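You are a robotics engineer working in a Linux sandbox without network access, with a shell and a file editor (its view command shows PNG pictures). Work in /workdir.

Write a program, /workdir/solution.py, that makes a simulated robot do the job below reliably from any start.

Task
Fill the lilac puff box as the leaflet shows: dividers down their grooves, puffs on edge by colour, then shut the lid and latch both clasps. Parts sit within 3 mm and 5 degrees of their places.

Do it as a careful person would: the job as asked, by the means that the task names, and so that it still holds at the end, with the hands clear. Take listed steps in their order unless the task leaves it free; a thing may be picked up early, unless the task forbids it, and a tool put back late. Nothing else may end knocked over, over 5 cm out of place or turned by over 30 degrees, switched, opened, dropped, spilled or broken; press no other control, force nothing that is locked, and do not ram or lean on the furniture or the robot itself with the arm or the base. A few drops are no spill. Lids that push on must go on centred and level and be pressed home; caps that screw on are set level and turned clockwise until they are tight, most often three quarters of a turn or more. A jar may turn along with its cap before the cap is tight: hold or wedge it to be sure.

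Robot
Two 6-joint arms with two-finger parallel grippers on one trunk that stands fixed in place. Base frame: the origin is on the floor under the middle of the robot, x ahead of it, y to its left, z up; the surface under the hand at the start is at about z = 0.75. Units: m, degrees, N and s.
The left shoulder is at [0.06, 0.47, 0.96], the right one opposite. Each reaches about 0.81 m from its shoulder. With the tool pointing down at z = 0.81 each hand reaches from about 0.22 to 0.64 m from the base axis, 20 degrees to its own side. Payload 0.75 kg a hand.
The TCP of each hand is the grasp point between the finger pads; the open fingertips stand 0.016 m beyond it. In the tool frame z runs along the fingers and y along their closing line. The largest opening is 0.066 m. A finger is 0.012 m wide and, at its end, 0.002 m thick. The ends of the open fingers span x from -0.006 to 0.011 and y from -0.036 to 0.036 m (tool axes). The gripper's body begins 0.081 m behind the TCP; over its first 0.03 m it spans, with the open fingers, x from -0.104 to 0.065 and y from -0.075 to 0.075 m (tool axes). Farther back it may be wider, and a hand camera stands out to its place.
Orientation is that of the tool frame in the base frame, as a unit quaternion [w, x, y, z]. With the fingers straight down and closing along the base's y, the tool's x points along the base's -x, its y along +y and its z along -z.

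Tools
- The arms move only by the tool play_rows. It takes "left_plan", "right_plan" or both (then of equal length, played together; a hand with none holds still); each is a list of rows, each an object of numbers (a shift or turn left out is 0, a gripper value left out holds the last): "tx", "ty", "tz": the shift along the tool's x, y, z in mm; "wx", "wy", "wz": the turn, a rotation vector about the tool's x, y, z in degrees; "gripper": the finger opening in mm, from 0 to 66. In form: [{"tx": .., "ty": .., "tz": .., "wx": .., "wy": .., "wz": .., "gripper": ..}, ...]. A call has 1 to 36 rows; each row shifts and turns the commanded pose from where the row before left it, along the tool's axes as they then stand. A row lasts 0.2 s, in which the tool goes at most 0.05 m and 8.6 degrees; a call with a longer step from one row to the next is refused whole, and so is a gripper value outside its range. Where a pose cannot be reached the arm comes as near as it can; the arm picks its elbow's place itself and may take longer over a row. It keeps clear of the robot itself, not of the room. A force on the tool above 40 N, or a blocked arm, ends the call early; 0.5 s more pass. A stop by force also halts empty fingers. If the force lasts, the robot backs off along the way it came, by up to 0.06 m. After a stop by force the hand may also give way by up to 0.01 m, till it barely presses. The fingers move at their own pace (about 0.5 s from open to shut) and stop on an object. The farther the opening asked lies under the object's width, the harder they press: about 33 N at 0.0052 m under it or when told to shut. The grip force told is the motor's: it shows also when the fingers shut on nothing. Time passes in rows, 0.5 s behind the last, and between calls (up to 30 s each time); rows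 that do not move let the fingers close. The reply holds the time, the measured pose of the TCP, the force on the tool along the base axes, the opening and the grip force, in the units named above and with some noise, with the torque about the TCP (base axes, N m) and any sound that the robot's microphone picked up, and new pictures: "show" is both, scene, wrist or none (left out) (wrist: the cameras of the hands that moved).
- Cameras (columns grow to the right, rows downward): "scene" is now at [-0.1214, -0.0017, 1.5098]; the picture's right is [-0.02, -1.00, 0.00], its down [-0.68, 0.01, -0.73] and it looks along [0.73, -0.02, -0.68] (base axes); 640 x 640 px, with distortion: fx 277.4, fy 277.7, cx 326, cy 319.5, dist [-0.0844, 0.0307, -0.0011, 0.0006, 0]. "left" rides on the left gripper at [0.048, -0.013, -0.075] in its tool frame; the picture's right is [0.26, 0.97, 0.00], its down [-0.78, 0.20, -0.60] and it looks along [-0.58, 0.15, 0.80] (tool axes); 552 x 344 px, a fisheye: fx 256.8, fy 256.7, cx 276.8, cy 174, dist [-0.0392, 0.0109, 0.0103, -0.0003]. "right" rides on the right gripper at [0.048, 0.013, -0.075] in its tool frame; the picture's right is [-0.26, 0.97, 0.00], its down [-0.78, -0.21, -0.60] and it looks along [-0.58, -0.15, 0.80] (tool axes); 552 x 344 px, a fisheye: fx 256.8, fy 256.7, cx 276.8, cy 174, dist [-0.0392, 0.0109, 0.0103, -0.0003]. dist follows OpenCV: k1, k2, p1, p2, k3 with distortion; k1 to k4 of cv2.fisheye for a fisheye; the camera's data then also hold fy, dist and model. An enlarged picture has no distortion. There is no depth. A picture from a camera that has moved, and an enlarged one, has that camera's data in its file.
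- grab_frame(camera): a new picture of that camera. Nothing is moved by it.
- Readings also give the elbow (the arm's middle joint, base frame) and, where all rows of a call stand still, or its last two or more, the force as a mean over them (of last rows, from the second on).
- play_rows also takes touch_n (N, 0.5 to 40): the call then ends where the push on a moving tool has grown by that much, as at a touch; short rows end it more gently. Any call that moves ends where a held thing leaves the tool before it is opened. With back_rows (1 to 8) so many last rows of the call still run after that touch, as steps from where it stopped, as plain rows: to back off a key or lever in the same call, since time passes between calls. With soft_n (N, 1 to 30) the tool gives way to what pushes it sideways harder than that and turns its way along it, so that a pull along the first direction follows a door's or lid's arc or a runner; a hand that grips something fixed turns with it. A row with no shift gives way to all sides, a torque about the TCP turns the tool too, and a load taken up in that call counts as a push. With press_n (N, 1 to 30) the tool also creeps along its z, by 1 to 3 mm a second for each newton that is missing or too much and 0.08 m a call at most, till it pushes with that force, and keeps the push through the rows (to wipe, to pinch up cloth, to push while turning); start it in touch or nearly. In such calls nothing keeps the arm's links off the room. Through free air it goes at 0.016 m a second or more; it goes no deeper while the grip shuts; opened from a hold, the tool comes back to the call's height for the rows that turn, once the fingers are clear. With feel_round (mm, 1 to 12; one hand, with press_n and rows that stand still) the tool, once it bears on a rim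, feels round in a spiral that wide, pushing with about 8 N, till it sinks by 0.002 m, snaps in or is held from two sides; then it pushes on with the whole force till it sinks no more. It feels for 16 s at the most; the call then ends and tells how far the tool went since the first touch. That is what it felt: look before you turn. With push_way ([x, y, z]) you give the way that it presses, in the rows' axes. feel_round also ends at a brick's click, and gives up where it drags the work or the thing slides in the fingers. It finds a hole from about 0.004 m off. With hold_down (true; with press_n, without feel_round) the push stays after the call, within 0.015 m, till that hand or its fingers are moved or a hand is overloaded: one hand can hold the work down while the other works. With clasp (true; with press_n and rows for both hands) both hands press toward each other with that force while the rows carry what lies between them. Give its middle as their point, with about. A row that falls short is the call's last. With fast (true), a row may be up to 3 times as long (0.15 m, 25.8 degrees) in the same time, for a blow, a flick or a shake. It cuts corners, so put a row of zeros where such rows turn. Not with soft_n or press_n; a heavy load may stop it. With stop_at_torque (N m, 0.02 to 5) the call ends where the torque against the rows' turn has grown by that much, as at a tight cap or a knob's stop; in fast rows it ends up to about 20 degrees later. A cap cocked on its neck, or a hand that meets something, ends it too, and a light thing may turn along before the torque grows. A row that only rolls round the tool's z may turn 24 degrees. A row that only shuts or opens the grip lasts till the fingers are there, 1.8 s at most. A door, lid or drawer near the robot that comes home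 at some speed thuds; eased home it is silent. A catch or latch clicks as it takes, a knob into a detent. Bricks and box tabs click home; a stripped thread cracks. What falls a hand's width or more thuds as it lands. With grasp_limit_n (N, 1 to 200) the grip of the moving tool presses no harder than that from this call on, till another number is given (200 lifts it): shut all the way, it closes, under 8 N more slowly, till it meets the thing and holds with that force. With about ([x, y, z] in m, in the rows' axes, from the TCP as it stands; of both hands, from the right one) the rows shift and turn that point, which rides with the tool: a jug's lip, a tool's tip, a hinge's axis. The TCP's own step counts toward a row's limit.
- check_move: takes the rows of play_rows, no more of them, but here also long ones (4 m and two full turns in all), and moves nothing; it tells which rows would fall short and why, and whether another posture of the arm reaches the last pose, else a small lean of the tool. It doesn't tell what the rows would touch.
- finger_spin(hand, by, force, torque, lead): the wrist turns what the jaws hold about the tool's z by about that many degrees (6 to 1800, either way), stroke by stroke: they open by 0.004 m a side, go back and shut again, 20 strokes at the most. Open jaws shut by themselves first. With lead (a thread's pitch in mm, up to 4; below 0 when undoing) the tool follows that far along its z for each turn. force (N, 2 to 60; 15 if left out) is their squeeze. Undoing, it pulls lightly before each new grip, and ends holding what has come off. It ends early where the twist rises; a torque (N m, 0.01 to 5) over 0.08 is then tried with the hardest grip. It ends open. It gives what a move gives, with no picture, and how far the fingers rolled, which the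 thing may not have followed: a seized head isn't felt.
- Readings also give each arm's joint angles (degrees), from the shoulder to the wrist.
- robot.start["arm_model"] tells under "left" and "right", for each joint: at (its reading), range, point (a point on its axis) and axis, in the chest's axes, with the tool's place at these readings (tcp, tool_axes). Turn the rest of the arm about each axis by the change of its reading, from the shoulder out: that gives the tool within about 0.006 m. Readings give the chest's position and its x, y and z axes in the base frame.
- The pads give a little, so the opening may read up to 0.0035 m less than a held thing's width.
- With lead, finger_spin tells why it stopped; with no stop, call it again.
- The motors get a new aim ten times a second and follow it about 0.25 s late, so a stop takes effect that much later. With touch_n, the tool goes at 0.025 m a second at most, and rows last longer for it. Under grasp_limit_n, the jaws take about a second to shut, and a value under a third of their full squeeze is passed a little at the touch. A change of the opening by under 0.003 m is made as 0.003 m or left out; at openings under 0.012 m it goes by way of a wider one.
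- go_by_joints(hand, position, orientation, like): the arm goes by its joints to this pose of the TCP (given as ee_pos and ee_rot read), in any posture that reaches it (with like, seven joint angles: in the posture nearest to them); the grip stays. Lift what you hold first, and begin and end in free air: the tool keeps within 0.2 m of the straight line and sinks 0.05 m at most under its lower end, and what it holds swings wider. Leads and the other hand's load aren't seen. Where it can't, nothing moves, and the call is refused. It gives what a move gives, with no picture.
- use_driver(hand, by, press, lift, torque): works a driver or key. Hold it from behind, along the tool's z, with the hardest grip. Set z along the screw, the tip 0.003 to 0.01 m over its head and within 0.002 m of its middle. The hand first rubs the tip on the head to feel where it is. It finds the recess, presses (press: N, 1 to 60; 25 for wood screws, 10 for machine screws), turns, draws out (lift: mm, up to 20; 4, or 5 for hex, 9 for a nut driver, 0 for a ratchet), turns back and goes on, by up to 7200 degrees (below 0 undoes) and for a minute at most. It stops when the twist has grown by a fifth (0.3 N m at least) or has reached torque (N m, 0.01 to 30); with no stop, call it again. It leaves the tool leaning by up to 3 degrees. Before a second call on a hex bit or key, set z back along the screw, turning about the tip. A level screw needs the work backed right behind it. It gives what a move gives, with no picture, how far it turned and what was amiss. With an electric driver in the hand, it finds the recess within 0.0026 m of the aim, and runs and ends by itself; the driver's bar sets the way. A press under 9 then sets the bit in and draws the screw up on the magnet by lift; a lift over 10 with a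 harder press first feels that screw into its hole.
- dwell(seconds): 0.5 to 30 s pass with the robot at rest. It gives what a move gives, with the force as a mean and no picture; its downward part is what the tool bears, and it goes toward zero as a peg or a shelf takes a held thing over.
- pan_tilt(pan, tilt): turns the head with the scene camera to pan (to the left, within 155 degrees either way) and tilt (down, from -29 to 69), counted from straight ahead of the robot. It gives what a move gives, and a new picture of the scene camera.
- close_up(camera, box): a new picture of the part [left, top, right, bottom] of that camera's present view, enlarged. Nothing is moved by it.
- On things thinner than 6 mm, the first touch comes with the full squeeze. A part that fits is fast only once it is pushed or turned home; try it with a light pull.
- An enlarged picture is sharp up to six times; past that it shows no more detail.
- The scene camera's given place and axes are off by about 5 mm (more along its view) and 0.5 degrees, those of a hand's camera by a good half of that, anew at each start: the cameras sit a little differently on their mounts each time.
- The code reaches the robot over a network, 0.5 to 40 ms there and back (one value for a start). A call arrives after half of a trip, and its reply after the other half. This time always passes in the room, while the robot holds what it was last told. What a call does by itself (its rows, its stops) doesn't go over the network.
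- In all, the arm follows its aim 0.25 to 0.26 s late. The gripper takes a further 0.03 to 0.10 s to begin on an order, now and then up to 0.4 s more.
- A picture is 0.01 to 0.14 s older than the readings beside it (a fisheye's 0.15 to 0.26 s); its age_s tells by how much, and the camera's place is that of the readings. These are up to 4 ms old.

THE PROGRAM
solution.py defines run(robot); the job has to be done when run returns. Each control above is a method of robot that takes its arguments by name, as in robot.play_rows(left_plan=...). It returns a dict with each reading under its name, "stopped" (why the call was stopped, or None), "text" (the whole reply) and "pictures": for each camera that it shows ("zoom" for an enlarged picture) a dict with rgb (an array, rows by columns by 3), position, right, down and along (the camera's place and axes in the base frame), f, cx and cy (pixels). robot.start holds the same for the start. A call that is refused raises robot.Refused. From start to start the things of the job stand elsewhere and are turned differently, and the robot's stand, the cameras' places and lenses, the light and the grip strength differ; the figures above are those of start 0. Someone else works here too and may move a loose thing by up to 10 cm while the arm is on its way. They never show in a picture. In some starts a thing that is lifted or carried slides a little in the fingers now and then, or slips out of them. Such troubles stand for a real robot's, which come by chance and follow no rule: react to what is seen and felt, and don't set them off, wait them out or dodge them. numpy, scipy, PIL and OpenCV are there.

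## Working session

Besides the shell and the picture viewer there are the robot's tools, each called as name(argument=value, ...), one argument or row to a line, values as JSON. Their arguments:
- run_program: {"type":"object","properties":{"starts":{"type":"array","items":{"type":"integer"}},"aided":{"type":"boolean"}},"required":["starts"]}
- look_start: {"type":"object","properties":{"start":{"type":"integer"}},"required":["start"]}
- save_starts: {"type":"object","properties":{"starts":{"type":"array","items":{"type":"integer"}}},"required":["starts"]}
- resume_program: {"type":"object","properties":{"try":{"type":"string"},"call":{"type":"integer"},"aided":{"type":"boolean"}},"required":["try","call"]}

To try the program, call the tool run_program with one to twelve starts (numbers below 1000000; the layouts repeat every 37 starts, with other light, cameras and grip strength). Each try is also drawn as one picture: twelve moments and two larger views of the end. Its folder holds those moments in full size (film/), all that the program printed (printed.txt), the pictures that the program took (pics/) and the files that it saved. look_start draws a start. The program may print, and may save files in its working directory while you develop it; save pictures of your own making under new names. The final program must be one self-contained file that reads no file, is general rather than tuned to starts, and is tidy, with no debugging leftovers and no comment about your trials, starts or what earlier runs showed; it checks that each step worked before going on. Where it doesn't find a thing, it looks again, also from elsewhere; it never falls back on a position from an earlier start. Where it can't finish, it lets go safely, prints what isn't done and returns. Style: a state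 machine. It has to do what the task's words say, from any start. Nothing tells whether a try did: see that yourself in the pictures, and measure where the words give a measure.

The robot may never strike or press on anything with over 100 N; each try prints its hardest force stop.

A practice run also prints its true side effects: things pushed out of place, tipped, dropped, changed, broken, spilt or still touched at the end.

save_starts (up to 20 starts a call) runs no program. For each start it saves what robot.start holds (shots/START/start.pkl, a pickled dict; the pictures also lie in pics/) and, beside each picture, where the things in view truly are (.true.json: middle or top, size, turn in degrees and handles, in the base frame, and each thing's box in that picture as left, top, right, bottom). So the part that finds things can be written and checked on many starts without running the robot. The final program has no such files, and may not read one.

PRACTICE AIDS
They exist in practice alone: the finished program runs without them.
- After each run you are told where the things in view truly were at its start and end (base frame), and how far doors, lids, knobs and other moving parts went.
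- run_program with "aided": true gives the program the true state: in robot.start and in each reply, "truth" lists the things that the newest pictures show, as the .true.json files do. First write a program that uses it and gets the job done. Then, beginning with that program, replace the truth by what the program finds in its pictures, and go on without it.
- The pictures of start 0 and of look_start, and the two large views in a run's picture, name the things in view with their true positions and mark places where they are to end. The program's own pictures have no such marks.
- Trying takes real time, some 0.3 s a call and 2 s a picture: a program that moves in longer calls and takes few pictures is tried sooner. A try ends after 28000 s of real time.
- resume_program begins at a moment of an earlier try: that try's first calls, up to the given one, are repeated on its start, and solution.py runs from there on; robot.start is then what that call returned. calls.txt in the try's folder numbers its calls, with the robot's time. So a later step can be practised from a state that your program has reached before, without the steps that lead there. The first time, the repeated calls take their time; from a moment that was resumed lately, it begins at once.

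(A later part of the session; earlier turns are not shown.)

```bash
cd /workdir && wc -l src/*.py && cat build.sh && cat src/geo.py && cat src/track.py
```

```text
   329 src/arm.py
    63 src/dbg.py
    49 src/dev_arm.py
   273 src/geo.py
   887 src/job.py
    15 src/kin_test.py
   147 src/log.py
    15 src/p1.py
    13 src/p2.py
    16 src/p3.py
    23 src/p4.py
    31 src/p5.py
    19 src/p6.py
    55 src/p7.py
    32 src/p8.py
     2 src/r1.py
     2 src/s15.py
     2 src/s18.py
   443 src/things.py
   193 src/track.py
    42 src/x1.py
    26 src/x2.py
    58 src/x3.py
    66 src/x4.py
    77 src/x5.py
    22 src/x6.py
    41 src/x7.py
    52 src/x8.py
    15 src/y0.py
  3008 total
#!/bin/bash
cd /workdir; cat src/geo.py src/track.py src/things.py src/arm.py $(for f in "$@"; do echo src/$f.py; done) > solution.py; python -m py_compile solution.py
from collections import Counter
from contextlib import suppress
from functools import cached_property
from itertools import product

import cv2
import numpy as np
from scipy.optimize import linear_sum_assignment
from scipy.spatial.transform import Rotation as Rot

# ---------------------------------------------------------------- rigid motions

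def rot(axis, degrees):
    i, j = {'x': (1, 2), 'y': (2, 0), 'z': (0, 1)}[axis]
    R = np.eye(3)
    R[i, i] = R[j, j] = np.cos(np.radians(degrees))
    R[j, i] = np.sin(np.radians(degrees))
    R[i, j] = -R[j, i]
    return R


def pose(R=np.eye(3), p=(0, 0, 0)):
    T = np.eye(4)
    T[:3, :3] = R
    T[:3, 3] = p
    return T


def shift(x=0.0, y=0.0, z=0.0):
    return pose(p=(x, y, z))


def turn(axis, degrees):
    return pose(rot(axis, degrees))


def inv(T):
    return pose(T[:3, :3].T, -T[:3, :3].T @ T[:3, 3])


def apply(T, points):
    return np.asarray(points, float) @ T[:3, :3].T + T[:3, 3]


def from_vec(v):
    """Pose from three shifts (m) and a rotation vector (rad)."""
    return pose(Rot.from_rotvec(v[3:6]).as_matrix(), v[:3])


def to_vec(T):
    return np.r_[T[:3, 3], Rot.from_matrix(T[:3, :3]).as_rotvec()]


def yaw_of(T):
    return float(np.degrees(np.arctan2(-T[0, 1], T[1, 1])))


def flat_pose(x, y, z, yaw):
    return pose(rot('z', yaw), (x, y, z))


def unit(v):
    v = np.asarray(v, float)
    return v / np.linalg.norm(v, axis=-1, keepdims=True)


def apart(A, B):
    """The level distance between two frames."""
    return float(np.linalg.norm((A - B)[:2, 3]))


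def gap_to_block(points, half):
    """Signed distances of points from a block round the origin."""
    d = np.abs(points) - half
    return np.linalg.norm(np.maximum(d, 0), axis=-1) + np.minimum(d.max(-1), 0)


DOWN = pose(np.diag([-1.0, 1.0, -1.0]))

# ---------------------------------------------------------------- arm kinematics

SIDE = {'left': 1.0, 'right': -1.0}
UPPER_ARM = (0.05955, 0.3)
FOREARM = 0.3
HAND = 0.1998
JOINT_LOW = np.radians([-175, -104, 2, -175, -105, -175])
JOINT_HIGH = np.radians([175, 70, 178, 175, 126, 175])
EASY_LOW = np.radians([-171, -100, 6, -110, 18, -171])
EASY_HIGH = np.radians([171, 66, 174, 110, 122, 171])
TIP = shift(0.0038, 0, 0.0164)
HAND_OUTLINE = np.array([(x, s * y, z) for x, y in ((0.025, 0.06), (-0.03, 0.06), (0.07, 0.02), (-0.104, 0.02))
                         for s in (-1, 1) for z in (-0.081, -0.111)])
FINGERS = np.array([(x, s * y, TIP[2, 3] - h) for h in 0.06 * np.linspace(0, 1, 8) ** 1.5
                    for x in np.linspace(-0.0012 - 0.354 * h, 0.0088 + 0.189 * h, 3)
                    for y in (0.097 * h + 1e-5, 0.459 * h + 0.0016) for s in (-1, 1)])


def hand_points(poses, openings):
    """Points on the fingers and on the body of a hand, for many poses and openings at once."""
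    fingers = FINGERS + np.sign(FINGERS) * (0, 0.5, 0) * np.reshape(openings, (-1, 1, 1))
    points = np.concatenate([fingers, np.tile(HAND_OUTLINE, (len(fingers), 1, 1))], 1)
    return points @ poses[:, :3, :3].transpose(0, 2, 1) + poses[:, None, :3, 3]


def shoulder(name):
    return np.array([0.06, 0.47 * SIDE[name], 0.96])


def forward(name, q):
    c, s = np.cos(q), np.sin(q)
    rz = lambda i: np.array([[c[i], -s[i], 0], [s[i], c[i], 0], [0, 0, 1]])
    ry = lambda i: np.array([[c[i], 0, s[i]], [0, 1, 0], [-s[i], 0, c[i]]])
    upper = rz(0) @ ry(1)
    fore = upper @ ry(2)
    tool = fore @ rz(3) @ ry(4) @ rz(5)
    p = shoulder(name) + upper @ [UPPER_ARM[0], 0, UPPER_ARM[1]] + FOREARM * fore[:, 2] + HAND * tool[:, 2]
    return pose(tool, p)


def wrist_reach(name, T):
    return float(np.linalg.norm(T[:3, 3] - HAND * T[:3, 2] - shoulder(name)))


def inverse(name, T):
    """Joint angles (elbow up, wrist bent down) for a tool pose, whatever their limits."""
    w = T[:3, 3] - HAND * T[:3, 2] - shoulder(name)
    upper, bend = np.hypot(*UPPER_ARM), np.arctan2(*UPPER_ARM)
    c = np.clip((w @ w - upper ** 2 - FOREARM ** 2) / (2 * upper * FOREARM), -1, 1)
    elbow = np.arccos(c)
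    q = np.zeros(6)
    q[0] = np.arctan2(w[1], w[0])
    q[1] = np.arctan2(np.hypot(w[0], w[1]), w[2]) - np.arctan2(FOREARM * np.sin(elbow), upper + FOREARM * c) - bend
    q[2] = elbow + bend
    M = (rot('z', np.degrees(q[0])) @ rot('y', np.degrees(q[1] + q[2]))).T @ T[:3, :3]
    q[3] = np.arctan2(M[1, 2], M[0, 2])
    q[4] = np.arccos(np.clip(M[2, 2], -1, 1))
    q[5] = np.arctan2(M[2, 1], -M[2, 0])
    return q


def strain_of(name, T):
    """How far a tool pose lies beyond an arm's easy reach, or too near the robot's own body."""
    q, hand = inverse(name, T), apply(T, HAND_OUTLINE)
    trunk = np.minimum(0.16 - hand[:, 0], 0.93 - hand[:, 2])
    turret = np.minimum(0.1 - np.linalg.norm(hand[:, :2] - shoulder(name)[:2], axis=1), 1.0 - hand[:, 2])
    joints = np.maximum(EASY_LOW - q, q - EASY_HIGH)
    return max(0.0, wrist_reach(name, T) - 0.588, trunk.max(), turret.max(), 0.1 * joints.max())


def hand_at(T, tilt=0.0):
    """The tool pose with the fingertips at a frame's origin, closing along its y, the wrist leaning toward its -x."""
    return T @ turn('y', -tilt) @ DOWN @ inv(TIP)

# ---------------------------------------------------------------- pictures

class View:
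    """A picture with its camera model; T is the camera's pose as the robot reads it, box the box's pose in it."""

    def __init__(self, picture, cast=None):
        self.cast, self.likenesses, self.box = cast, {}, None
        self.rgb = picture['rgb']
        self.h, self.w = self.rgb.shape[:2]
        axes = np.column_stack([picture[k] for k in ('right', 'down', 'along')])
        u, _, vt = np.linalg.svd(axes)
        self.T = pose(u @ vt, picture['position'])
        self.f = np.array([picture['f'], picture.get('fy', picture['f'])], float)
        self.c = np.array([picture['cx'], picture['cy']], float)
        self.model = picture.get('model')
        self.dist = np.array(picture.get('dist', ()), float)

    def distort(self, xy):
        r2 = np.sum(xy * xy, -1, keepdims=True)
        k = self.dist
        if self.model == 'fisheye':
            r = np.sqrt(r2) + 1e-12
            t = np.arctan(r)
            return xy / r * t * (1 + t * t * (k[0] + t * t * (k[1] + t * t * (k[2] + t * t * k[3]))))
        if self.model and len(k):
            x, y = xy[..., :1], xy[..., 1:]
            skew = np.concatenate([2 * k[2] * x * y + k[3] * (r2 + 2 * x * x),
                                   k[2] * (r2 + 2 * y * y) + 2 * k[3] * x * y], -1)
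            return xy * (1 + r2 * (k[0] + r2 * (k[1] + r2 * k[4]))) + skew
        return xy

    def pixels(self, points):
        """Pixels of points that are given in the camera's own frame."""
        points = np.asarray(points, float)
        return self.distort(points[..., :2] / np.maximum(points[..., 2:], 1e-3)) * self.f + self.c

    def project(self, points):
        return self.pixels(apply(inv(self.T), points))

    def rays(self, uv):
        """Directions of pixels in the camera's own frame."""
        want = (np.asarray(uv, float) - self.c) / self.f
        xy = want.copy()
        if self.model:
            for _ in range(30):
                gain = 1 + np.sum(xy * xy, -1, keepdims=True) if self.model == 'fisheye' else 1
                xy = xy + (want - self.distort(xy)) * np.sqrt(gain)
        return np.concatenate([xy, np.ones_like(xy[..., :1])], -1)

    def on_plane(self, uv, z):
        d = self.rays(uv) @ self.T[:3, :3].T
        return self.T[:3, 3] + d * (z - self.T[2, 3]) / d[..., 2:]

    @cached_property
    def smooth(self):
        return cv2.GaussianBlur(self.rgb.astype(np.float32), (0, 0), 0.7)

    @cached_property
    def white(self):
        """The colour of the pale table top."""
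        rgb = self.smooth[::4, ::4].reshape(-1, 3) + 1
        top = rgb.max(1)
        pale = rgb[rgb.min(1) > 0.8 * top]
        pale = pale if len(pale) > 100 else rgb
        pale = pale[pale.max(1) >= np.percentile(pale.max(1), 60)]
        if self.cast is not None:
            return self.cast * np.median(pale[:, 1]) / self.cast[1]
        blue = pale[:, 2] / pale[:, 1]
        return np.median(pale[blue <= np.percentile(blue, 60)], 0)

    @cached_property
    def grey(self):
        """Brightness, with the table at 1."""
        return (self.smooth / self.white).max(2)

    @cached_property
    def hidden(self):
        """Where the black robot covers the picture."""
        rgb = self.smooth / self.white
        dark = (self.grey < 0.42) & (self.grey - rgb.min(2) < 0.2 * self.grey + 0.03)
        dark = cv2.morphologyEx(dark.astype(np.uint8), cv2.MORPH_OPEN, np.ones((5, 5), np.uint8))
        return cv2.dilate(dark, np.ones((5, 5), np.uint8)) > 0

    @cached_property
    def logs(self):
        return np.log(self.smooth / self.white + 0.025).astype(np.float32)

    @cached_property
    def darkness(self):
        return -self.logs.max(2)

    @cached_property
    def hue(self):
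        """Logarithms of red and of blue over green, zero on the table."""
        return self.logs[..., [0, 2]] - self.logs[..., 1:2]

    @cached_property
    def tint(self):
        return np.where(self.hidden[..., None], np.float32('nan'), self.hue)

    @cached_property
    def shade(self):
        shade = np.log(self.grey + 0.025).astype(np.float32)
        shade[self.hidden] = np.nan
        return shade

    @cached_property
    def lilac(self):
        return np.ascontiguousarray(self.tint[..., 1])

    @cached_property
    def plastic(self):
        """The lilac tint, unknown on things of a strong colour."""
        strong = (np.linalg.norm(self.hue - np.float32([0.04, 0.1]), axis=2) > 0.27).astype(np.uint8)
        strong = cv2.dilate(cv2.morphologyEx(strong, cv2.MORPH_OPEN, np.ones((3, 3), np.uint8)), np.ones((5, 5), np.uint8))
        return np.where(strong > 0, np.float32('nan'), self.lilac)

    @cached_property
    def wood(self):
        return self.tint[..., 0] - self.tint[..., 1]

# ---------------------------------------------------------------- fitting line models to pictures

RANDOM = np.random.default_rng(0)


def sample(image, uv, border=np.nan):
    uv = np.asarray(uv, np.float32)
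    flat = uv.reshape(uv.shape[0], -1, 2)
    out = cv2.remap(image, flat[..., 0], flat[..., 1], cv2.INTER_LINEAR,
                    borderMode=cv2.BORDER_CONSTANT, borderValue=(border,) * 4)
    return out.reshape(uv.shape[:-1] + image.shape[2:])


def line_points(a, b, spacing):
    """Points along a straight piece, each with the piece's direction."""
    a, b = np.asarray(a, float), np.asarray(b, float)
    n = max(1, int(round(np.linalg.norm(b - a) / spacing)))
    s = (np.arange(n)[:, None] + 0.5) / n
    return np.hstack([a + s * (b - a), np.tile(unit(b - a), (n, 1))])


def profiles(view, image, points, tangents, reach, step=0.5, along=2.0):
    """Picture values across model lines (camera frame): pixels, normals, offsets, values."""
    uv = view.pixels(points)
    t = unit(view.pixels(points + 1e-4 * tangents) - uv + 1e-9)
    n = np.column_stack([-t[:, 1], t[:, 0]])
    offsets = np.arange(-reach, reach + step / 2, step)
    grid = uv[:, None] + offsets[None, :, None] * n[:, None]
    values = np.mean([sample(image, grid + s * along * t[:, None]) for s in (-1, -0.5, 0, 0.5, 1)], 0)
    return uv, n, offsets, values


def window_mean(values, offsets, low, high):
    """Means of each profile over [offset + low, offset + high]; low and high are per profile."""
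    step = offsets[1] - offsets[0]
    bad = np.isnan(values)
    stack = np.dstack([np.cumsum(np.where(bad, 0, values), 1), np.cumsum(bad, 1)]).astype(np.float32)
    rows = np.arange(len(values))[:, None] + np.zeros(len(offsets))

    def at(d):
        return sample(stack, np.dstack([np.arange(len(offsets)) - 0.5 + d[:, None] / step, rows]))

    total = at(high) - at(low)
    return np.where(total[..., 1] < 0.01, total[..., 0] * step / (high - low)[:, None], np.nan)


def find_ridges(view, image, T, lines, width, reach, faint):
    """How well a bright line shows at each distance from the model's lines."""
    points, tangents = apply(T, lines[:, :3]), lines[:, 3:6] @ T[:3, :3].T
    w = np.clip(width * view.f[0] / np.maximum(points[:, 2], 0.02), 1.5, 30)
    side = np.maximum(w / 2, 1.5)
    uv, n, offsets, values = profiles(view, image, points, tangents, np.ceil(reach + w.max() + 3))
    middle = window_mean(values, offsets, -w / 2, w / 2)
    before = window_mean(values, offsets, -w / 2 - side, -w / 2)
    after = window_mean(values, offsets, w / 2, w / 2 + side)
    score = np.sqrt(np.clip(middle - before, 0, None) * np.clip(middle - after, 0, None))
    return evidence(lines, uv, n, score[:, np.abs(offsets) <= reach] / faint)


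def find_steps(view, image, T, lines, reach, faint):
    """How much the value rises toward the side that columns 6 to 8 name; of colours, how much they differ."""
    points, tangents = apply(T, lines[:, :3]), lines[:, 3:6] @ T[:3, :3].T
    uv, n, offsets, values = profiles(view, image, points, tangents, np.ceil(reach + 5))
    w = np.full(len(points), 2.0)
    rises = [window_mean(v, offsets, 0 * w, w) - window_mean(v, offsets, -w, 0 * w)
             for v in np.atleast_3d(values).transpose(2, 0, 1)]
    if image.ndim == 3:
        score = np.linalg.norm(rises, axis=0)
    else:
        inward = view.pixels(points + 1e-4 * lines[:, 6:9] @ T[:3, :3].T) - uv
        score = rises[0] * np.sign(np.sum(inward * n, 1))[:, None]
    return evidence(lines, uv, n, score[:, np.abs(offsets) <= reach] / faint)


def evidence(lines, uv, n, score):
    """A row for each model point in view: the point, its pixel, its normal, then scores by half pixels."""
    rows = np.column_stack([lines[:, :3], uv, n, np.clip(np.nan_to_num(score), 0, None)])
    return rows[np.isfinite(score[:, score.shape[1] // 2])]


def best_peaks(rows):
    """A row for each model point: the point, the pixel of its best peak, the normal, a weight."""
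    score = rows[:, 7:]
    offsets = (np.arange(score.shape[1]) - score.shape[1] // 2) / 2
    inner = score[:, 1:-1]
    peak = (inner >= score[:, :-2]) & (inner > score[:, 2:])
    k = np.argmax(peak * inner * (1 - 0.3 * (offsets[1:-1] / offsets[-1]) ** 2), 1) + 1
    i = np.arange(len(score))
    a, b, c = score[i, k - 1], score[i, k], score[i, k + 1]
    found = peak[i, k - 1] & (b > 1)
    place = found * (offsets[k] + 0.25 * (a - c) / np.minimum(a - 2 * b + c, -1e-9))
    return np.column_stack([rows[:, :3], rows[:, 3:5] + place[:, None] * rows[:, 5:7], rows[:, 5:7],
                            found * np.clip(b / 4, 0, 1)])


def misses(view, T, found):
    return np.sum((view.pixels(apply(T, found[:, :3])) - found[:, 3:5]) * found[:, 5:7], 1)


def slopes(function, x):
    value = function(x)
    return value, np.stack([(function(x + 1e-6 * e) - value) / 1e-6 for e in np.eye(len(x))], -1)


def draw_steps(J, sigma, spread, count):
    """Random steps, the first of them zero, that move a model's pixels by about spread."""
    cover = np.linalg.inv(J.T @ J * (3 / len(J) / spread ** 2) + np.diag(1 / sigma ** 2))
    steps = RANDOM.normal(size=(count, len(sigma))) @ np.linalg.cholesky(cover).T
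    steps[0] = 0
    return steps


class Fit:
    """Fits numbers x, known to within sigma, so that a model at place(x) meets its edges in a view."""

    def __init__(self, view, edges, place, sigma, reach, start=None):
        self.view, self.edges, self.place, self.sigma = view, edges, place, sigma
        self.x = np.zeros(len(sigma)) if start is None else start
        while reach > 4:
            self.scan(reach)
            reach = np.ceil(reach / 2.5)
        for reach in (4, 3, 2.5):
            self.refine(reach)
        self.T = place(self.x)
        self.met = (np.abs(misses(view, self.T, self.found)) < 1.0) & (self.found[:, 7] > 0)
        self.count = int(self.met.sum())
        self.share = self.count / max(len(self.found), 1)

    def scan(self, reach):
        """Draws ever closer rounds of trials that gather the most edge strength."""
        rows = self.edges(self.view, self.place(self.x), reach)
        if len(rows) < 6:
            return
        J = slopes(lambda x: misses(self.view, self.place(x), rows), self.x)[1]
        strength = np.clip(rows[:, 7:] / 4, 0, 1).astype(np.float32)
        middle, step = strength.shape[1] // 2, np.zeros(len(self.x))
        for spread in reach * np.array([0.5, 0.5, 0.3, 0.2, 0.1, 0.05]):
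            scores = cv2.GaussianBlur(strength, (0, 0), 0.5 + spread / 3, sigmaY=1e-3)
            scores[:, [0, -1]] = 0
            trials = step + draw_steps(J, self.sigma, spread, 1500)
            at = np.clip(np.rint(2 * trials @ J.T).astype(int) + middle, 0, 2 * middle)
            gathered = scores[np.arange(len(J)), at].sum(1)
            step = trials[np.argmax(gathered - 0.3 * np.sum(((self.x + trials) / self.sigma) ** 2, 1))]
        self.x = self.x + step

    def refine(self, reach):
        self.found = found = best_peaks(self.edges(self.view, self.place(self.x), reach))
        prior = 1 / (2 * self.sigma) ** 2
        for _ in range(3):
            r, J = slopes(lambda x: misses(self.view, self.place(x), found), self.x)
            w = found[:, 7] / (1 + (r / (reach / 2.5)) ** 2) ** 2
            self.cover = np.linalg.inv(J.T @ (J * w[:, None]) + np.diag(prior))
            self.x = self.x - self.cover @ (J.T @ (w * r) + prior * self.x)

    def doubt(self, function):
        """The largest standard error of a point that depends on the fitted numbers."""
        J = slopes(function, self.x)[1]
        return float(np.sqrt(np.linalg.eigvalsh(J @ self.cover @ J.T).max()))


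def form(part, x):
    """A part as a grip has shaped it, after a small move by six numbers and a change of its thickness by a seventh."""
    return from_vec(x) @ np.diag([part.narrow, part.squash + x[6], 1, 1])


def search(view, thing, place, sigma, count):
    """Draws trials of numbers x for the best cover of a thing's colour patch: x and a score up to 1."""
    colouring = np.nan_to_num(thing.colouring(view) - 0.5).astype(np.float32)
    x = np.zeros(len(sigma))
    for spread in (60, 30, 15, 8, 4):
        points, signs = thing.patch(np.linalg.inv(place(x))[:3, 3])
        uv, J = slopes(lambda x: view.pixels(apply(place(x), points)), x)
        near = np.all(np.abs(uv - [view.w / 2, view.h / 2]) < 0.6 * view.w, 1) & (apply(place(x), points)[:, 2] > 0.03)
        if near.sum() < 10:
            return x, 0.0
        steps = draw_steps(J[near].reshape(-1, len(x)), sigma, spread, count)
        blurred = cv2.GaussianBlur(colouring, (0, 0), 1 + spread / 15)
        scores = sample(blurred, uv[near] + np.tensordot(steps, J[near], (1, 2)), 0.0) @ signs[near]
        x = x + steps[np.argmax(scores - 0.001 * np.sum(((x + steps) / sigma) ** 2, 1))]
    return x, scores.max()


def roam(view, seen, thing, guesses, sigma):
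    """Shifts and turns guessed poses onto a thing's colour patch, and keeps the best few at each height."""
    def moved(guess, x):
        return pose(p=x[:3]) @ guess @ from_vec(np.r_[0, 0, 0, x[3:]])

    levels = {}
    for guess in guesses:
        x, score = search(view, thing, lambda x: seen @ moved(guess, x) @ form(thing, np.zeros(7)), sigma, 1000)
        levels.setdefault(round(guess[2, 3] / 0.02), []).append((score, moved(guess, x)))
    return [T for trials in levels.values() for _, T in sorted(trials, key=lambda trial: -trial[0])[:6]]
```

```bash
cd /workdir && cat src/things.py
```

```text
# ---------------------------------------------------------------- the things, in their own frames

TABLE = 0.75
GROOVES = [0.088, 0.044, 0.0, -0.044, -0.088]
SEAT_HEIGHT = 0.031
RIM_HEIGHT = 0.058
CLASPS = [0.075, -0.075]
PUFF_RADIUS = 0.027
PUFF_TINTS = {'brown': (0.40, -0.21), 'purple': (0.28, 0.64), 'pink': (0.73, 0.23),
              'yellow': (0.20, -1.27), 'green': (-0.60, -0.44), 'blue': (-0.50, 0.30)}
RIBBON_WIDTH = 26
FACET = 22.5
LEAFLET_ORDER = ['brown', 'purple', 'pink', 'yellow', 'green', 'blue']
PLACES = [(colour, 0.11 - 0.044 * k + side) for k, colour in enumerate(LEAFLET_ORDER) for side in (0.0088, -0.0088)]
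HINGE = shift(0.053, 0, 0.0582)
WIDE = 0.03


def edge_points(a, b, inward, spacing):
    side = line_points(a, b, spacing)
    return np.hstack([side, np.tile(inward, (len(side), 1))])


def frame_lines(half_x, half_y, z, gap, spacing):
    """The four straight sides of a level rectangle, with inward directions."""
    sides = [((s * half_x, gap - half_y, z), (s * half_x, half_y - gap, z), (-s, 0, 0)) for s in (-1, 1)]
    sides += [((gap - half_x, s * half_y, z), (half_x - gap, s * half_y, z), (0, -s, 0)) for s in (-1, 1)]
    return np.vstack([edge_points(*side, spacing) for side in sides])


def moved_lines(T, lines):
    return np.hstack([apply(T, lines[:, :3])] + [lines[:, k:k + 3] @ T[:3, :3].T for k in range(3, lines.shape[1], 3)])


def lid_pose(angle):
    return HINGE @ turn('y', angle) @ inv(HINGE)


def stepped_outline(eye, steps):
    """The outline of a stack of slabs; steps are (half x, half y, z) of their edges."""
    lines = []
    for axis, s in ((0, -1), (0, 1), (1, -1), (1, 1)):
        step = max(steps, key=lambda e: (e[axis] - s * eye[axis]) / (eye[2] - e[2]))
        a, b, inward = np.array(step, float), np.array(step, float), np.zeros(3)
        a[axis] = b[axis] = s * step[axis]
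        b[1 - axis] -= 0.004
        a[1 - axis] = -b[1 - axis]
        inward[axis] = -s
        lines.append(edge_points(a, b, inward, 0.006))
    return np.vstack(lines)


def hull_lines(eye, corners, spacing):
    """The outline of a convex body as the eye sees it, with inward directions."""
    rays = unit(corners - eye)
    axes = np.linalg.svd(rays.mean(0)[None])[2]
    seen = rays @ axes[1:].T / np.maximum(rays @ unit(rays.mean(0)), 0.05)[:, None]
    hull = corners[cv2.convexHull(seen.astype(np.float32), returnPoints=False)[:, 0]]
    lines = np.vstack([line_points(a, b, spacing) for a, b in zip(hull, np.roll(hull, -1, 0))])
    return np.hstack([lines, unit(corners.mean(0) - lines[:, :3])])


def corners_of(xs, ys, zs):
    return np.array([(x, y, z) for x in xs for y in ys for z in zs], float)


def band_lines(eye, centre, count=48):
    """The part of a puff's dark band that faces the eye; the puff's axis is y."""
    a = np.linspace(0, 2 * np.pi, count, endpoint=False)
    out = np.column_stack([np.cos(a), 0 * a, np.sin(a)])
    points = centre + PUFF_RADIUS * out
    lines = np.hstack([points, np.column_stack([-np.sin(a), 0 * a, np.cos(a)])])
    return lines[np.sum(unit(eye - points) * out, 1) > 0.4]


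PUFF_SHAPE = (0.0222, 0.0045, 0.008)


def puff_outline(eye, count=56):
    """Points, directions and inward normals of a puff's outline as the eye sees it."""
    flat, round_, half = PUFF_SHAPE
    sight = unit(-eye)
    u = unit(np.cross(sight, [1e-3, 1, 0]))
    a = np.linspace(0, 2 * np.pi, 720, endpoint=False)[:, None]
    across = np.cos(a) * u + np.sin(a) * np.cross(sight, u)
    n = across
    for _ in range(4):
        stretched = n * [round_, half, round_]
        points = flat * unit(n * [1, 0, 1] + 1e-9) + unit(stretched) * [round_, half, round_]
        size = np.sum(points * across, 1) / (np.linalg.norm(eye) + points @ sight)
        n = unit(across - size[:, None] * sight)
    seen = (points - eye) / ((points - eye) @ sight)[:, None]
    run = np.r_[0, np.cumsum(np.linalg.norm(np.diff(seen, axis=0), axis=1))]
    run = run / run[-1] + 1.5 * a[:, 0] / (2 * np.pi)
    at = np.linspace(0, run[-1], count, endpoint=False)
    points, n = (np.column_stack([np.interp(at, run, c) for c in v.T]) for v in (points, n))
    return np.hstack([points, unit(np.cross(n, points - eye)), -n])


def in_sight(points, eye):
    """Which points, in the box's frame, are not hidden behind a wall or a divider."""
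    inside = np.all(np.abs(points) < (0.049, 0.133, RIM_HEIGHT), 1)
    passing = points + (eye - points) * (RIM_HEIGHT - points[:, 2:]) / (eye[2] - points[:, 2:])
    middle = (np.floor(points[:, 1] / 0.044) + 0.5) * 0.044
    return ~inside | (np.abs(passing[:, 0]) < 0.0462) & (np.abs(passing[:, 1] - middle) < 0.0205)


class Divider:
    """A plate that the hand's camera sees almost edge on: its first picture, taken at a known depth, tells how
    it lies between the pads, and later ones how it has slid in their plane."""
    name = 'divider'
    thinnest, thickest, narrow, squash = 0.0005, 0.004, 1.0, 0.95
    play = np.r_[0.002, 0.0005, 0.00002, np.radians([0.7, 0.7, 0.5]), 0.15]
    later_play = np.r_[0.002, 0.00002, 0.002, np.radians([0.02, 2, 0.02]), 0.1]
    half = np.array([0.0465, 0.00115, 0.027])

    def edges(self, view, T, reach):
        eye, (x, y, z) = inv(T)[:3, 3], self.half
        s = np.sign(eye[1])
        sides = [((0.005 - x, d, z), (x - 0.005, d, z), 0.003) for d in (-y, y)]
        sides += [((0.002 - x, s * y, -z), (x - 0.002, s * y, -z), 0.003)]
        for end in (-x, x):
            sides.append(((end, s * y, 0.002 - z), (end, s * y, z - 0.005), 0.002))
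            if eye[0] / end > 1.1:
                sides.append(((end, -s * y, 0.002 - z), (end, -s * y, z - 0.005), 0.002))
                sides.append(((end, -y / 3, -z), (end, y / 3, -z), 0.0002))
        lines = np.vstack([line_points(*side) for side in sides])
        return find_steps(view, np.dstack([3 * view.tint, view.shade]), T, lines, reach, 0.04)


class Puff:
    """A foam disc whose axis is y; a grip makes it thinner, or narrower along its x."""
    thinnest, thickest, narrow, squash = 0.005, 0.018, 1.0, 0.97
    play = later_play = np.r_[0.002, 0.0007, 0.002, np.radians([1.5, 0.01, 1.5]), 0.1]
    stances = [turn('z', yaw) @ turn('x', lean) for lean, step in ((0, 30), (30, 45), (60, 72), (90, 360))
               for yaw in range(0, 360 if lean else 180, step)]

    def __init__(self, colour):
        self.colour, self.name = colour, colour + ' puff'

    def likeness(self, view):
        if self.colour not in view.likenesses:
            want = np.float32(PUFF_TINTS[self.colour])
            size = np.linalg.norm(want)
            along, across = view.hue @ want / size, view.hue @ (want[::-1] * np.float32([1, -1])) / size
            view.likenesses[self.colour] = (np.minimum(along, size) - np.minimum(np.abs(across), 0.5)) / size
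        return view.likenesses[self.colour]

    def colouring(self, view):
        return np.clip(self.likeness(view), 0, 1)

    def patch(self, eye):
        return patch_of(puff_outline(eye), 0.0015)

    def edges(self, view, T, reach):
        eye = np.linalg.inv(T)[:3, 3]
        rows = find_steps(view, self.likeness(view), T, puff_outline(eye), reach, 0.05)
        band = band_lines(eye, np.zeros(3), 72)
        if len(band):
            rows = np.vstack([rows, find_ridges(view, view.darkness, T, band, 0.002, reach, 0.08)])
        if view.box is not None:
            rows = rows[in_sight(apply(inv(view.box) @ T, rows[:, :3]), inv(view.box)[:3, 3])]
        return rows

    def blank(self, view, T):
        """Leaves a known puff of this colour out of all later fits to a picture."""
        if T[2, 3] > 0.04:
            outline = view.pixels(apply(T, 1.03 * puff_outline(inv(T)[:3, 3])[:, :3]))
            cv2.fillConvexPoly(self.likeness(view), np.rint(outline).astype(np.int32), float('nan'))

    def patches(self, view, camera):
        """Frames at a height near the table where patches of this colour and about this size show."""
        coloured = cv2.morphologyEx((self.colouring(view) > 0.62).astype(np.uint8), cv2.MORPH_OPEN, np.ones((3, 3), np.uint8))
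        coloured = cv2.morphologyEx(coloured, cv2.MORPH_CLOSE, np.ones((9, 9), np.uint8))
        stats, middles = (a[1:] for a in cv2.connectedComponentsWithStats(coloured)[2:])
        rays = view.rays(middles) @ camera[:3, :3].T
        depths = (TABLE + 0.04 - camera[2, 3]) / np.minimum(rays[:, 2], -1e-3)
        areas = stats[:, cv2.CC_STAT_AREA] * (depths / view.f[0]) ** 2
        return [pose(p=camera[:3, 3] + d * ray) for d, ray, area in zip(depths, rays, areas) if 0.0002 < area < 0.008 and d < 1.3]

    @staticmethod
    def height(P):
        """How far the middle of a puff at P is above its lowest point."""
        return PUFF_SHAPE[2] + (PUFF_RADIUS - PUFF_SHAPE[2]) * np.hypot(P[0, 1], P[1, 1])

    @staticmethod
    def gap(points):
        flat, round_, half = PUFF_SHAPE
        section = np.stack([np.hypot(points[..., 0], points[..., 2]), points[..., 1]], -1)
        return gap_to_block(section, (flat, half - round_)) - round_

    @staticmethod
    def by_faces(P, u):
        """Ways to take a puff at P, each picked by seven numbers u between -1 and 1: the openings, the tool's
        poses on the way in and at the end, and how poorly they hold."""
        across, opening = np.sign(u[0]) * P[:3, 1], 0.023 + 0.005 * u[4]
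        along = downward(across, 45 * u[1])
        tips = P[:3, 3] - (0.017 + 0.003 * u[2]) * along + 0.35 * (opening - 0.016) * u[3] * across
        return opening, tool_poses(across, along, tips), tool_poses(across, along, tips), u[2] ** 2

    @staticmethod
    def by_rim(P, u):
        """Likewise across its rim; on the way in, a finger may roll it away from a wall."""
        across = np.cos(np.pi * u[0]) * P[:3, 0] + np.sin(np.pi * u[0]) * P[:3, 2]
        along, aside = downward(across, 45 * u[1]), 0.014 * u[3] ** 3 * across
        tips = P[:3, 3] + (0.002 + 0.004 * u[2]) * along + aside + 0.003 * u[6] * np.cross(across, along)
        entry = tips - (0.016 * along + 0.5 * (1 + u[5]) * aside) * (1 - (along @ P[:3, 1:2]) ** 2)
        poor = 4 + 2 * (u[2] - 0.5) ** 2 + 3 * u[3] ** 6 + u[6] ** 2
        return 0.061 + 0.005 * u[4], tool_poses(across, along, entry), tool_poses(across, along, tips), poor

    def ribbon(self, view, T):
        """The angle about the axis at which the ribbon breaks the dark band, or None."""
        eye = inv(T)[:3, 3]
        angles = np.degrees(np.arctan2(eye[0], eye[2])) + np.arange(-52, 45, 0.5)
        a, y = np.radians(angles), np.array([[-0.55], [-0.4], [0.4], [0.55], [-0.1], [0.0], [0.1]])
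        r = PUFF_SHAPE[0] + PUFF_SHAPE[1] * np.sqrt(1 - y * y)
        rim = np.dstack([r * np.sin(a), PUFF_SHAPE[2] * self.squash * y + 0 * a, r * np.cos(a)])
        strip = -sample(view.darkness, view.pixels(apply(T, rim)))
        plain = np.nan_to_num(0.5 - np.clip((strip[:4].mean(0) - strip[4:].mean(0)) / 0.45, 0, 1))
        scores = np.convolve(plain, np.ones(2 * RIBBON_WIDTH + 1))
        return angles[0] + (scores.argmax() - RIBBON_WIDTH) / 2 if scores.max() > 3 else None


def downward(across, tilts):
    """Directions square to the given ones, tilted away from the steepest."""
    level = unit(np.cross(across, [1e-4, 0, 1]))
    return np.cos(np.radians(tilts)) * np.cross(across, level) + np.sin(np.radians(tilts)) * level


def tool_poses(across, along, tips):
    T = np.tile(np.eye(4), (len(tips), 1, 1))
    T[:, :3] = np.stack([np.cross(across, along), across, along, tips], -1)
    return T @ inv(TIP)


def patch_of(outline, margin):
    """Points just inside and just outside an outline, with their signs."""
    points = [outline[::3, :3] + d * margin * outline[::3, 6:9] for d in (1, 3, -1, -3)]
    return np.vstack(points), np.repeat([1, 1, -1, -1], len(points[0])) / (2 * len(points[0]))


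def finger_lines(eye, opening):
    """The outline of both fingertips in the tool frame, with inward directions."""
    lines = []
    for s in (-1, 1):
        y = s * (opening / 2 - 0.00013)
        near, far = np.array([0.0088, y + s * 0.0017, 0.0164]), np.array([-0.0012, y, 0.0164])
        pieces = [(near, near + 0.026 * np.array([0.189, s * 0.459, -1]), (-1, 0, 0))]
        if s * (y - eye[1]) > 0.004:
            pieces += [(far, far + 0.026 * np.array([-0.354, s * 0.097, -1]), (0, s, 0)),
                       (far + [0.001, 0, 0], far + [0.009, 0, 0], (0, s, 0))]
        lines += [edge_points(a, b, inward, np.linalg.norm(b - a) / 12)[1:] for a, b, inward in pieces]
    return np.vstack(lines)


class Box:
    name = 'box'
    turns = range(-75, 76, 15)

    def __init__(self):
        self.pose = self.home = None
        self.lid, self.dividers, self.puffs, self.latched = 180.0, set(), {}, set()
        rim, lid_rim = frame_lines(0.0489, 0.13315, 0.0565, 0.007, 0.004), frame_lines(0.0489, 0.1332, 0.06015, 0.007, 0.007)
        self.rim, self.lid_rim = (lines[self.plain(lines)] for lines in (rim, lid_rim))
        self.ribs = np.vstack([line_points((x, y + d, 0.005), (x, y + d, 0.045), 0.007)
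                               for x in (-0.0446, 0.0446) for y in GROOVES for d in (-0.003, 0.003)])

    @staticmethod
    def plain(lines):
        """Which points of a rim are clear of the catches and the hinges."""
        x, y = lines[:, 0], np.abs(lines[:, 1])
        catch = (x < -0.048) & (np.abs(y - 0.075) < 0.016)
        hinge = (x > 0.048) & ((y < 0.012) | (np.abs(y - 0.096) < 0.012))
        return ~catch & ~hinge

    def colouring(self, view):
        return np.clip(view.lilac / 0.09, 0, 1) * (np.abs(view.tint[..., 0] - 0.05) < 0.15)

    def patch(self, eye):
        body = stepped_outline(eye, [(0.05, 0.134, 0.0), (0.05, 0.134, 0.058)])
        if self.lid > 150:
            lid = stepped_outline(eye - [0.106, 0, 0], [(0.05, 0.134, 0.047), (0.05, 0.134, 0.058)])
            body = np.vstack([body[body[:, 6] >= 0], moved_lines(shift(0.106), lid[lid[:, 6] <= 0])])
        return patch_of(body, 0.006)

    def edges(self, view, T, reach):
        return (self.open_edges if self.lid else self.shut_edges)(view, T, reach)

    def gap(self, points, at):
        """Signed distances from the open box, which counts as solid but for the hollow in which a point at lies."""
        body, lid = (gap_to_block(points - (x, 0, 0), (0.0506, 0.135, RIM_HEIGHT)) for x in (0, 0.106))
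        walls = [-0.1327, 0.1327] + [GROOVES[k] for k in self.dividers]
        if abs(at[1]) < 0.1327 and abs(at[0]) < 0.049:
            low, high = max(y for y in walls if y <= at[1]), min(y for y in walls if y > at[1])
            hollow = gap_to_block(points - (0, (low + high) / 2, 1.004), (0.0472, (high - low) / 2 - 0.00115, 1))
            ribs = [gap_to_block(np.abs(points - (0, y, 0)) - (0.045, 0, 0), (0.002, 0.004, 0.05)) for y in GROOVES]
            body = np.min([np.maximum(body, -hollow)] + ribs, 0)
        elif abs(at[1]) < 0.1327 and abs(at[0] - 0.106) < 0.049:
            lid = np.maximum(lid, -gap_to_block(points - (0.106, 0, 1.048), (0.0472, 0.1315, 1)))
        return np.minimum(body, lid)

    def floor(self, point):
        """The height of the lowest surface under a point of the base frame."""
        return 0.004 * np.all(np.abs(apply(inv(self.pose), point)[:2]) < (0.049, 0.133))

    def divider_offset(self, view, camera, k):
        """How far from its seat a divider's top edge shows to a camera that stands beside it, or None."""
        T = inv(camera) @ self.pose
        eye = inv(T)[:3, 3]
        y = GROOVES[k] + np.sign(GROOVES[k] - eye[1]) * Divider.half[1]
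        top = edge_points((-0.04, y, RIM_HEIGHT), (0.04, y, RIM_HEIGHT), (0, eye[1] - y, 0), 0.003)
        reach = np.ceil(0.0045 * view.f[0] / np.linalg.norm(top[:, :3].mean(0) - eye))
        found = best_peaks(find_steps(view, -view.lilac, T, top, reach, 0.02))
        rays = view.rays(found[found[:, 7] > 0, 3:5]) @ T[:3, :3]
        offsets = eye[1] + rays[:, 1] * (RIM_HEIGHT - eye[2]) / rays[:, 2] - y
        return float(np.percentile(np.abs(offsets), 60)) if len(offsets) >= 8 else None

    def clasp_front(self, view, camera, y):
        """How far out from the box's middle a yellow clasp stands, or None if none shows."""
        C = inv(self.pose) @ camera
        rays = view.rays(np.argwhere((view.hue[..., 1] < -0.5) & (view.grey > 0.2))[:, ::-1]) @ C[:3, :3].T
        points = C[:3, 3] + rays * (0.046 - C[2, 3]) / rays[:, 2:]
        out = -points[(np.abs(points[:, 1] - y) < 0.009) & (np.abs(points[:, 0] + 0.075) < 0.025), 0]
        return float(np.percentile(out, 99)) if len(out) > 100 else None

    def shut_edges(self, view, T, reach):
        corners = np.vstack([corners_of((-x, x), (-y, y), (z,)) for x, y, z in (
            (0.0506, 0.131, 0), (0.048, 0.1338, 0), (0.0502, 0.1325, 0.0715), (0.0475, 0.1353, 0.0715))])
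        bead = edge_points((-0.0472, -0.12, 0.0694), (-0.0472, 0.12, 0.0694), (-1, 0, 0), 0.005)
        plain = np.where(view.hue[..., 1] < -0.5, np.float32('nan'), view.shade)
        return np.vstack([find_steps(view, view.plastic, T, hull_lines(inv(T)[:3, 3], corners, 0.005), reach, 0.02),
                          find_steps(view, plain, T, bead, reach, 0.04), *self.divider_tops(view, T, reach)])

    def divider_tops(self, view, T, reach):
        tops = [line_points((-0.036, GROOVES[k], RIM_HEIGHT), (0.036, GROOVES[k], RIM_HEIGHT), 0.012) for k in self.dividers]
        return [find_ridges(view, view.shade, T, np.vstack(tops), 0.0023, reach, 0.06)] if tops else []

    def open_edges(self, view, T, reach):
        eye = inv(T)[:3, 3]
        outside = np.sum((eye - self.rim[:, :3]) * -self.rim[:, 6:9], 1)
        grazing = np.abs(outside) < 0.25 * (eye[2] - 0.0565)
        lines = np.vstack([self.rim[~grazing], moved_lines(lid_pose(self.lid), self.lid_rim)])
        found = [find_ridges(view, view.plastic, T, lines, 0.0035, reach, 0.015)]
        if grazing.any():
            clean = self.rim[grazing]
            clean[:, 6:9] *= np.where(outside[grazing] > 0, -1, 1)[:, None]
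            clean[:, :3] -= 0.00183 * clean[:, 6:9]
            found.append(find_steps(view, view.plastic, T, clean, reach, 0.012))
        sight = np.abs(eye - self.ribs[:, :3])
        ribs = self.ribs[(sight[:, 1] < 0.7 * sight[:, 0]) & (sight[:, 0] > 0.3 * sight[:, 2])]
        if len(ribs) and view.f[0] / np.linalg.norm(eye) > 1200:
            found.append(find_ridges(view, view.plastic, T, ribs, 0.0018, reach, 0.012))
        return np.vstack(found + self.divider_tops(view, T, reach))


class Stand:
    """A stepped wooden plate with slots."""
    turns = range(-75, 91, 15)

    def __init__(self):
        self.pose, self.full = None, set(range(len(self.slots)))

    def colouring(self, view):
        strength = np.linalg.norm(view.tint, axis=2)
        return np.clip(np.maximum(view.wood / 0.25, strength / 0.2 - 1.5), 0, 1)

    def patch(self, eye):
        return patch_of(stepped_outline(eye, self.steps), 0.005)

    def gap(self, points, at):
        return np.min([gap_to_block(points, step) for step in self.steps[1:]], 0)

    def edges(self, view, T, reach):
        plate = find_steps(view, view.wood, T, stepped_outline(inv(T)[:3, 3], self.steps), reach, 0.05)
        return np.vstack([plate, self.contents(view, T, reach)]) if self.full else plate


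class Rack(Stand):
    name = 'rack'
    steps = [(0.0695, 0.1093, 0.0), (0.0695, 0.1093, 0.008), (0.0595, 0.098, 0.02)]
    slots = [np.array([0.0, y, 0.035]) for y in (0.076, 0.038, 0.0, -0.038, -0.076)]

    def contents(self, view, T, reach):
        tops = [line_points(self.slots[k] + [-0.042, 0, 0.027], self.slots[k] + [0.042, 0, 0.027], 0.006)
                for k in self.full]
        return find_ridges(view, view.shade, T, np.vstack(tops), 0.002, reach, 0.06)


class Tray(Stand):
    name = 'tray'
    steps = [(0.1215, 0.1092, 0.0), (0.1215, 0.1092, 0.008), (0.1115, 0.099, 0.02)]
    slots = [np.array([x, y, 0.035]) for x in (-0.08, 0.0, 0.08) for y in (0.078, 0.026, -0.026, -0.078)]
    colours = None

    def contents(self, view, T, reach):
        bands = np.vstack([band_lines(inv(T)[:3, 3], self.slots[k], 36) for k in self.full])
        return find_ridges(view, -view.shade, T, bands[bands[:, 2] > 0.025], 0.003, reach, 0.08)

    def sort_colours(self, view, camera):
        """Tells each slot's colour from a picture of the full tray, two puffs to a colour."""
        T = inv(camera) @ self.pose
        tints = []
        for slot in self.slots:
            band = band_lines(inv(T)[:3, 3], slot)[:, :3]
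            rim = band[band[:, 2] > 0.035]
            uv = view.pixels(apply(T, np.vstack([rim + [0, d, 0] for d in (-0.004, 0.004)])))
            seen = sample(view.tint, uv[None])[0]
            seen = seen[np.isfinite(seen[:, 0])]
            tints.append(np.median(seen, 0) if len(seen) > 3 else (np.nan, np.nan))
        wanted = np.array([PUFF_TINTS[colour] for colour, _ in PLACES])
        cost = np.nan_to_num(np.linalg.norm(np.array(tints)[:, None] - wanted, axis=2), nan=0.5)
        self.colours = [PLACES[k][0] for k in linear_sum_assignment(cost)[1]]


def planar(x):
    return flat_pose(x[0], x[1], 0, np.degrees(x[2]))


def find_on_table(view, thing, others):
    """The thing's pose on the table, away from others, from a picture of the head camera; or None."""
    xs, ys = np.arange(0.1, 0.8, 0.01), np.arange(-0.7, 0.7, 0.01)
    grid = np.dstack(np.meshgrid(xs, ys, indexing='ij') + (np.full((len(xs), len(ys)), TABLE + 0.02),))
    amount = cv2.GaussianBlur(np.nan_to_num(sample(thing.colouring(view), view.project(grid))), (0, 0), 5)
    for other in others:
        amount[np.linalg.norm(grid - other.pose[:3, 3], axis=2) < 0.15] = 0
    if thing.pose is not None:
        amount[np.linalg.norm(grid - thing.pose[:3, 3], axis=2) > 0.18] = 0
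    trials = []
    for _ in range(3 if thing.pose is None else 1):
        centre = grid[np.unravel_index(amount.argmax(), amount.shape)]
        amount[np.linalg.norm(grid - centre, axis=2) < 0.17] = 0
        for yaw in thing.turns:
            seed = flat_pose(centre[0], centre[1], TABLE, yaw)
            x, score = search(view, thing, lambda x: inv(view.T) @ seed @ planar(x), np.array([0.04, 0.03, 0.1]), 500)
            trials.append((score, seed @ planar(x)))
    best = None
    for score, seed in sorted(trials, key=lambda t: -t[0])[:4]:
        fit = Fit(view, thing.edges, lambda x: inv(view.T) @ seed @ planar(x) @ shift(z=x[3]),
                  np.array([0.01, 0.01, 0.05, 0.002]), 8)
        if score > 0.45 and fit.share > 0.2 and (best is None or fit.count > best[0]):
            best = fit.count, seed @ planar(fit.x)
```

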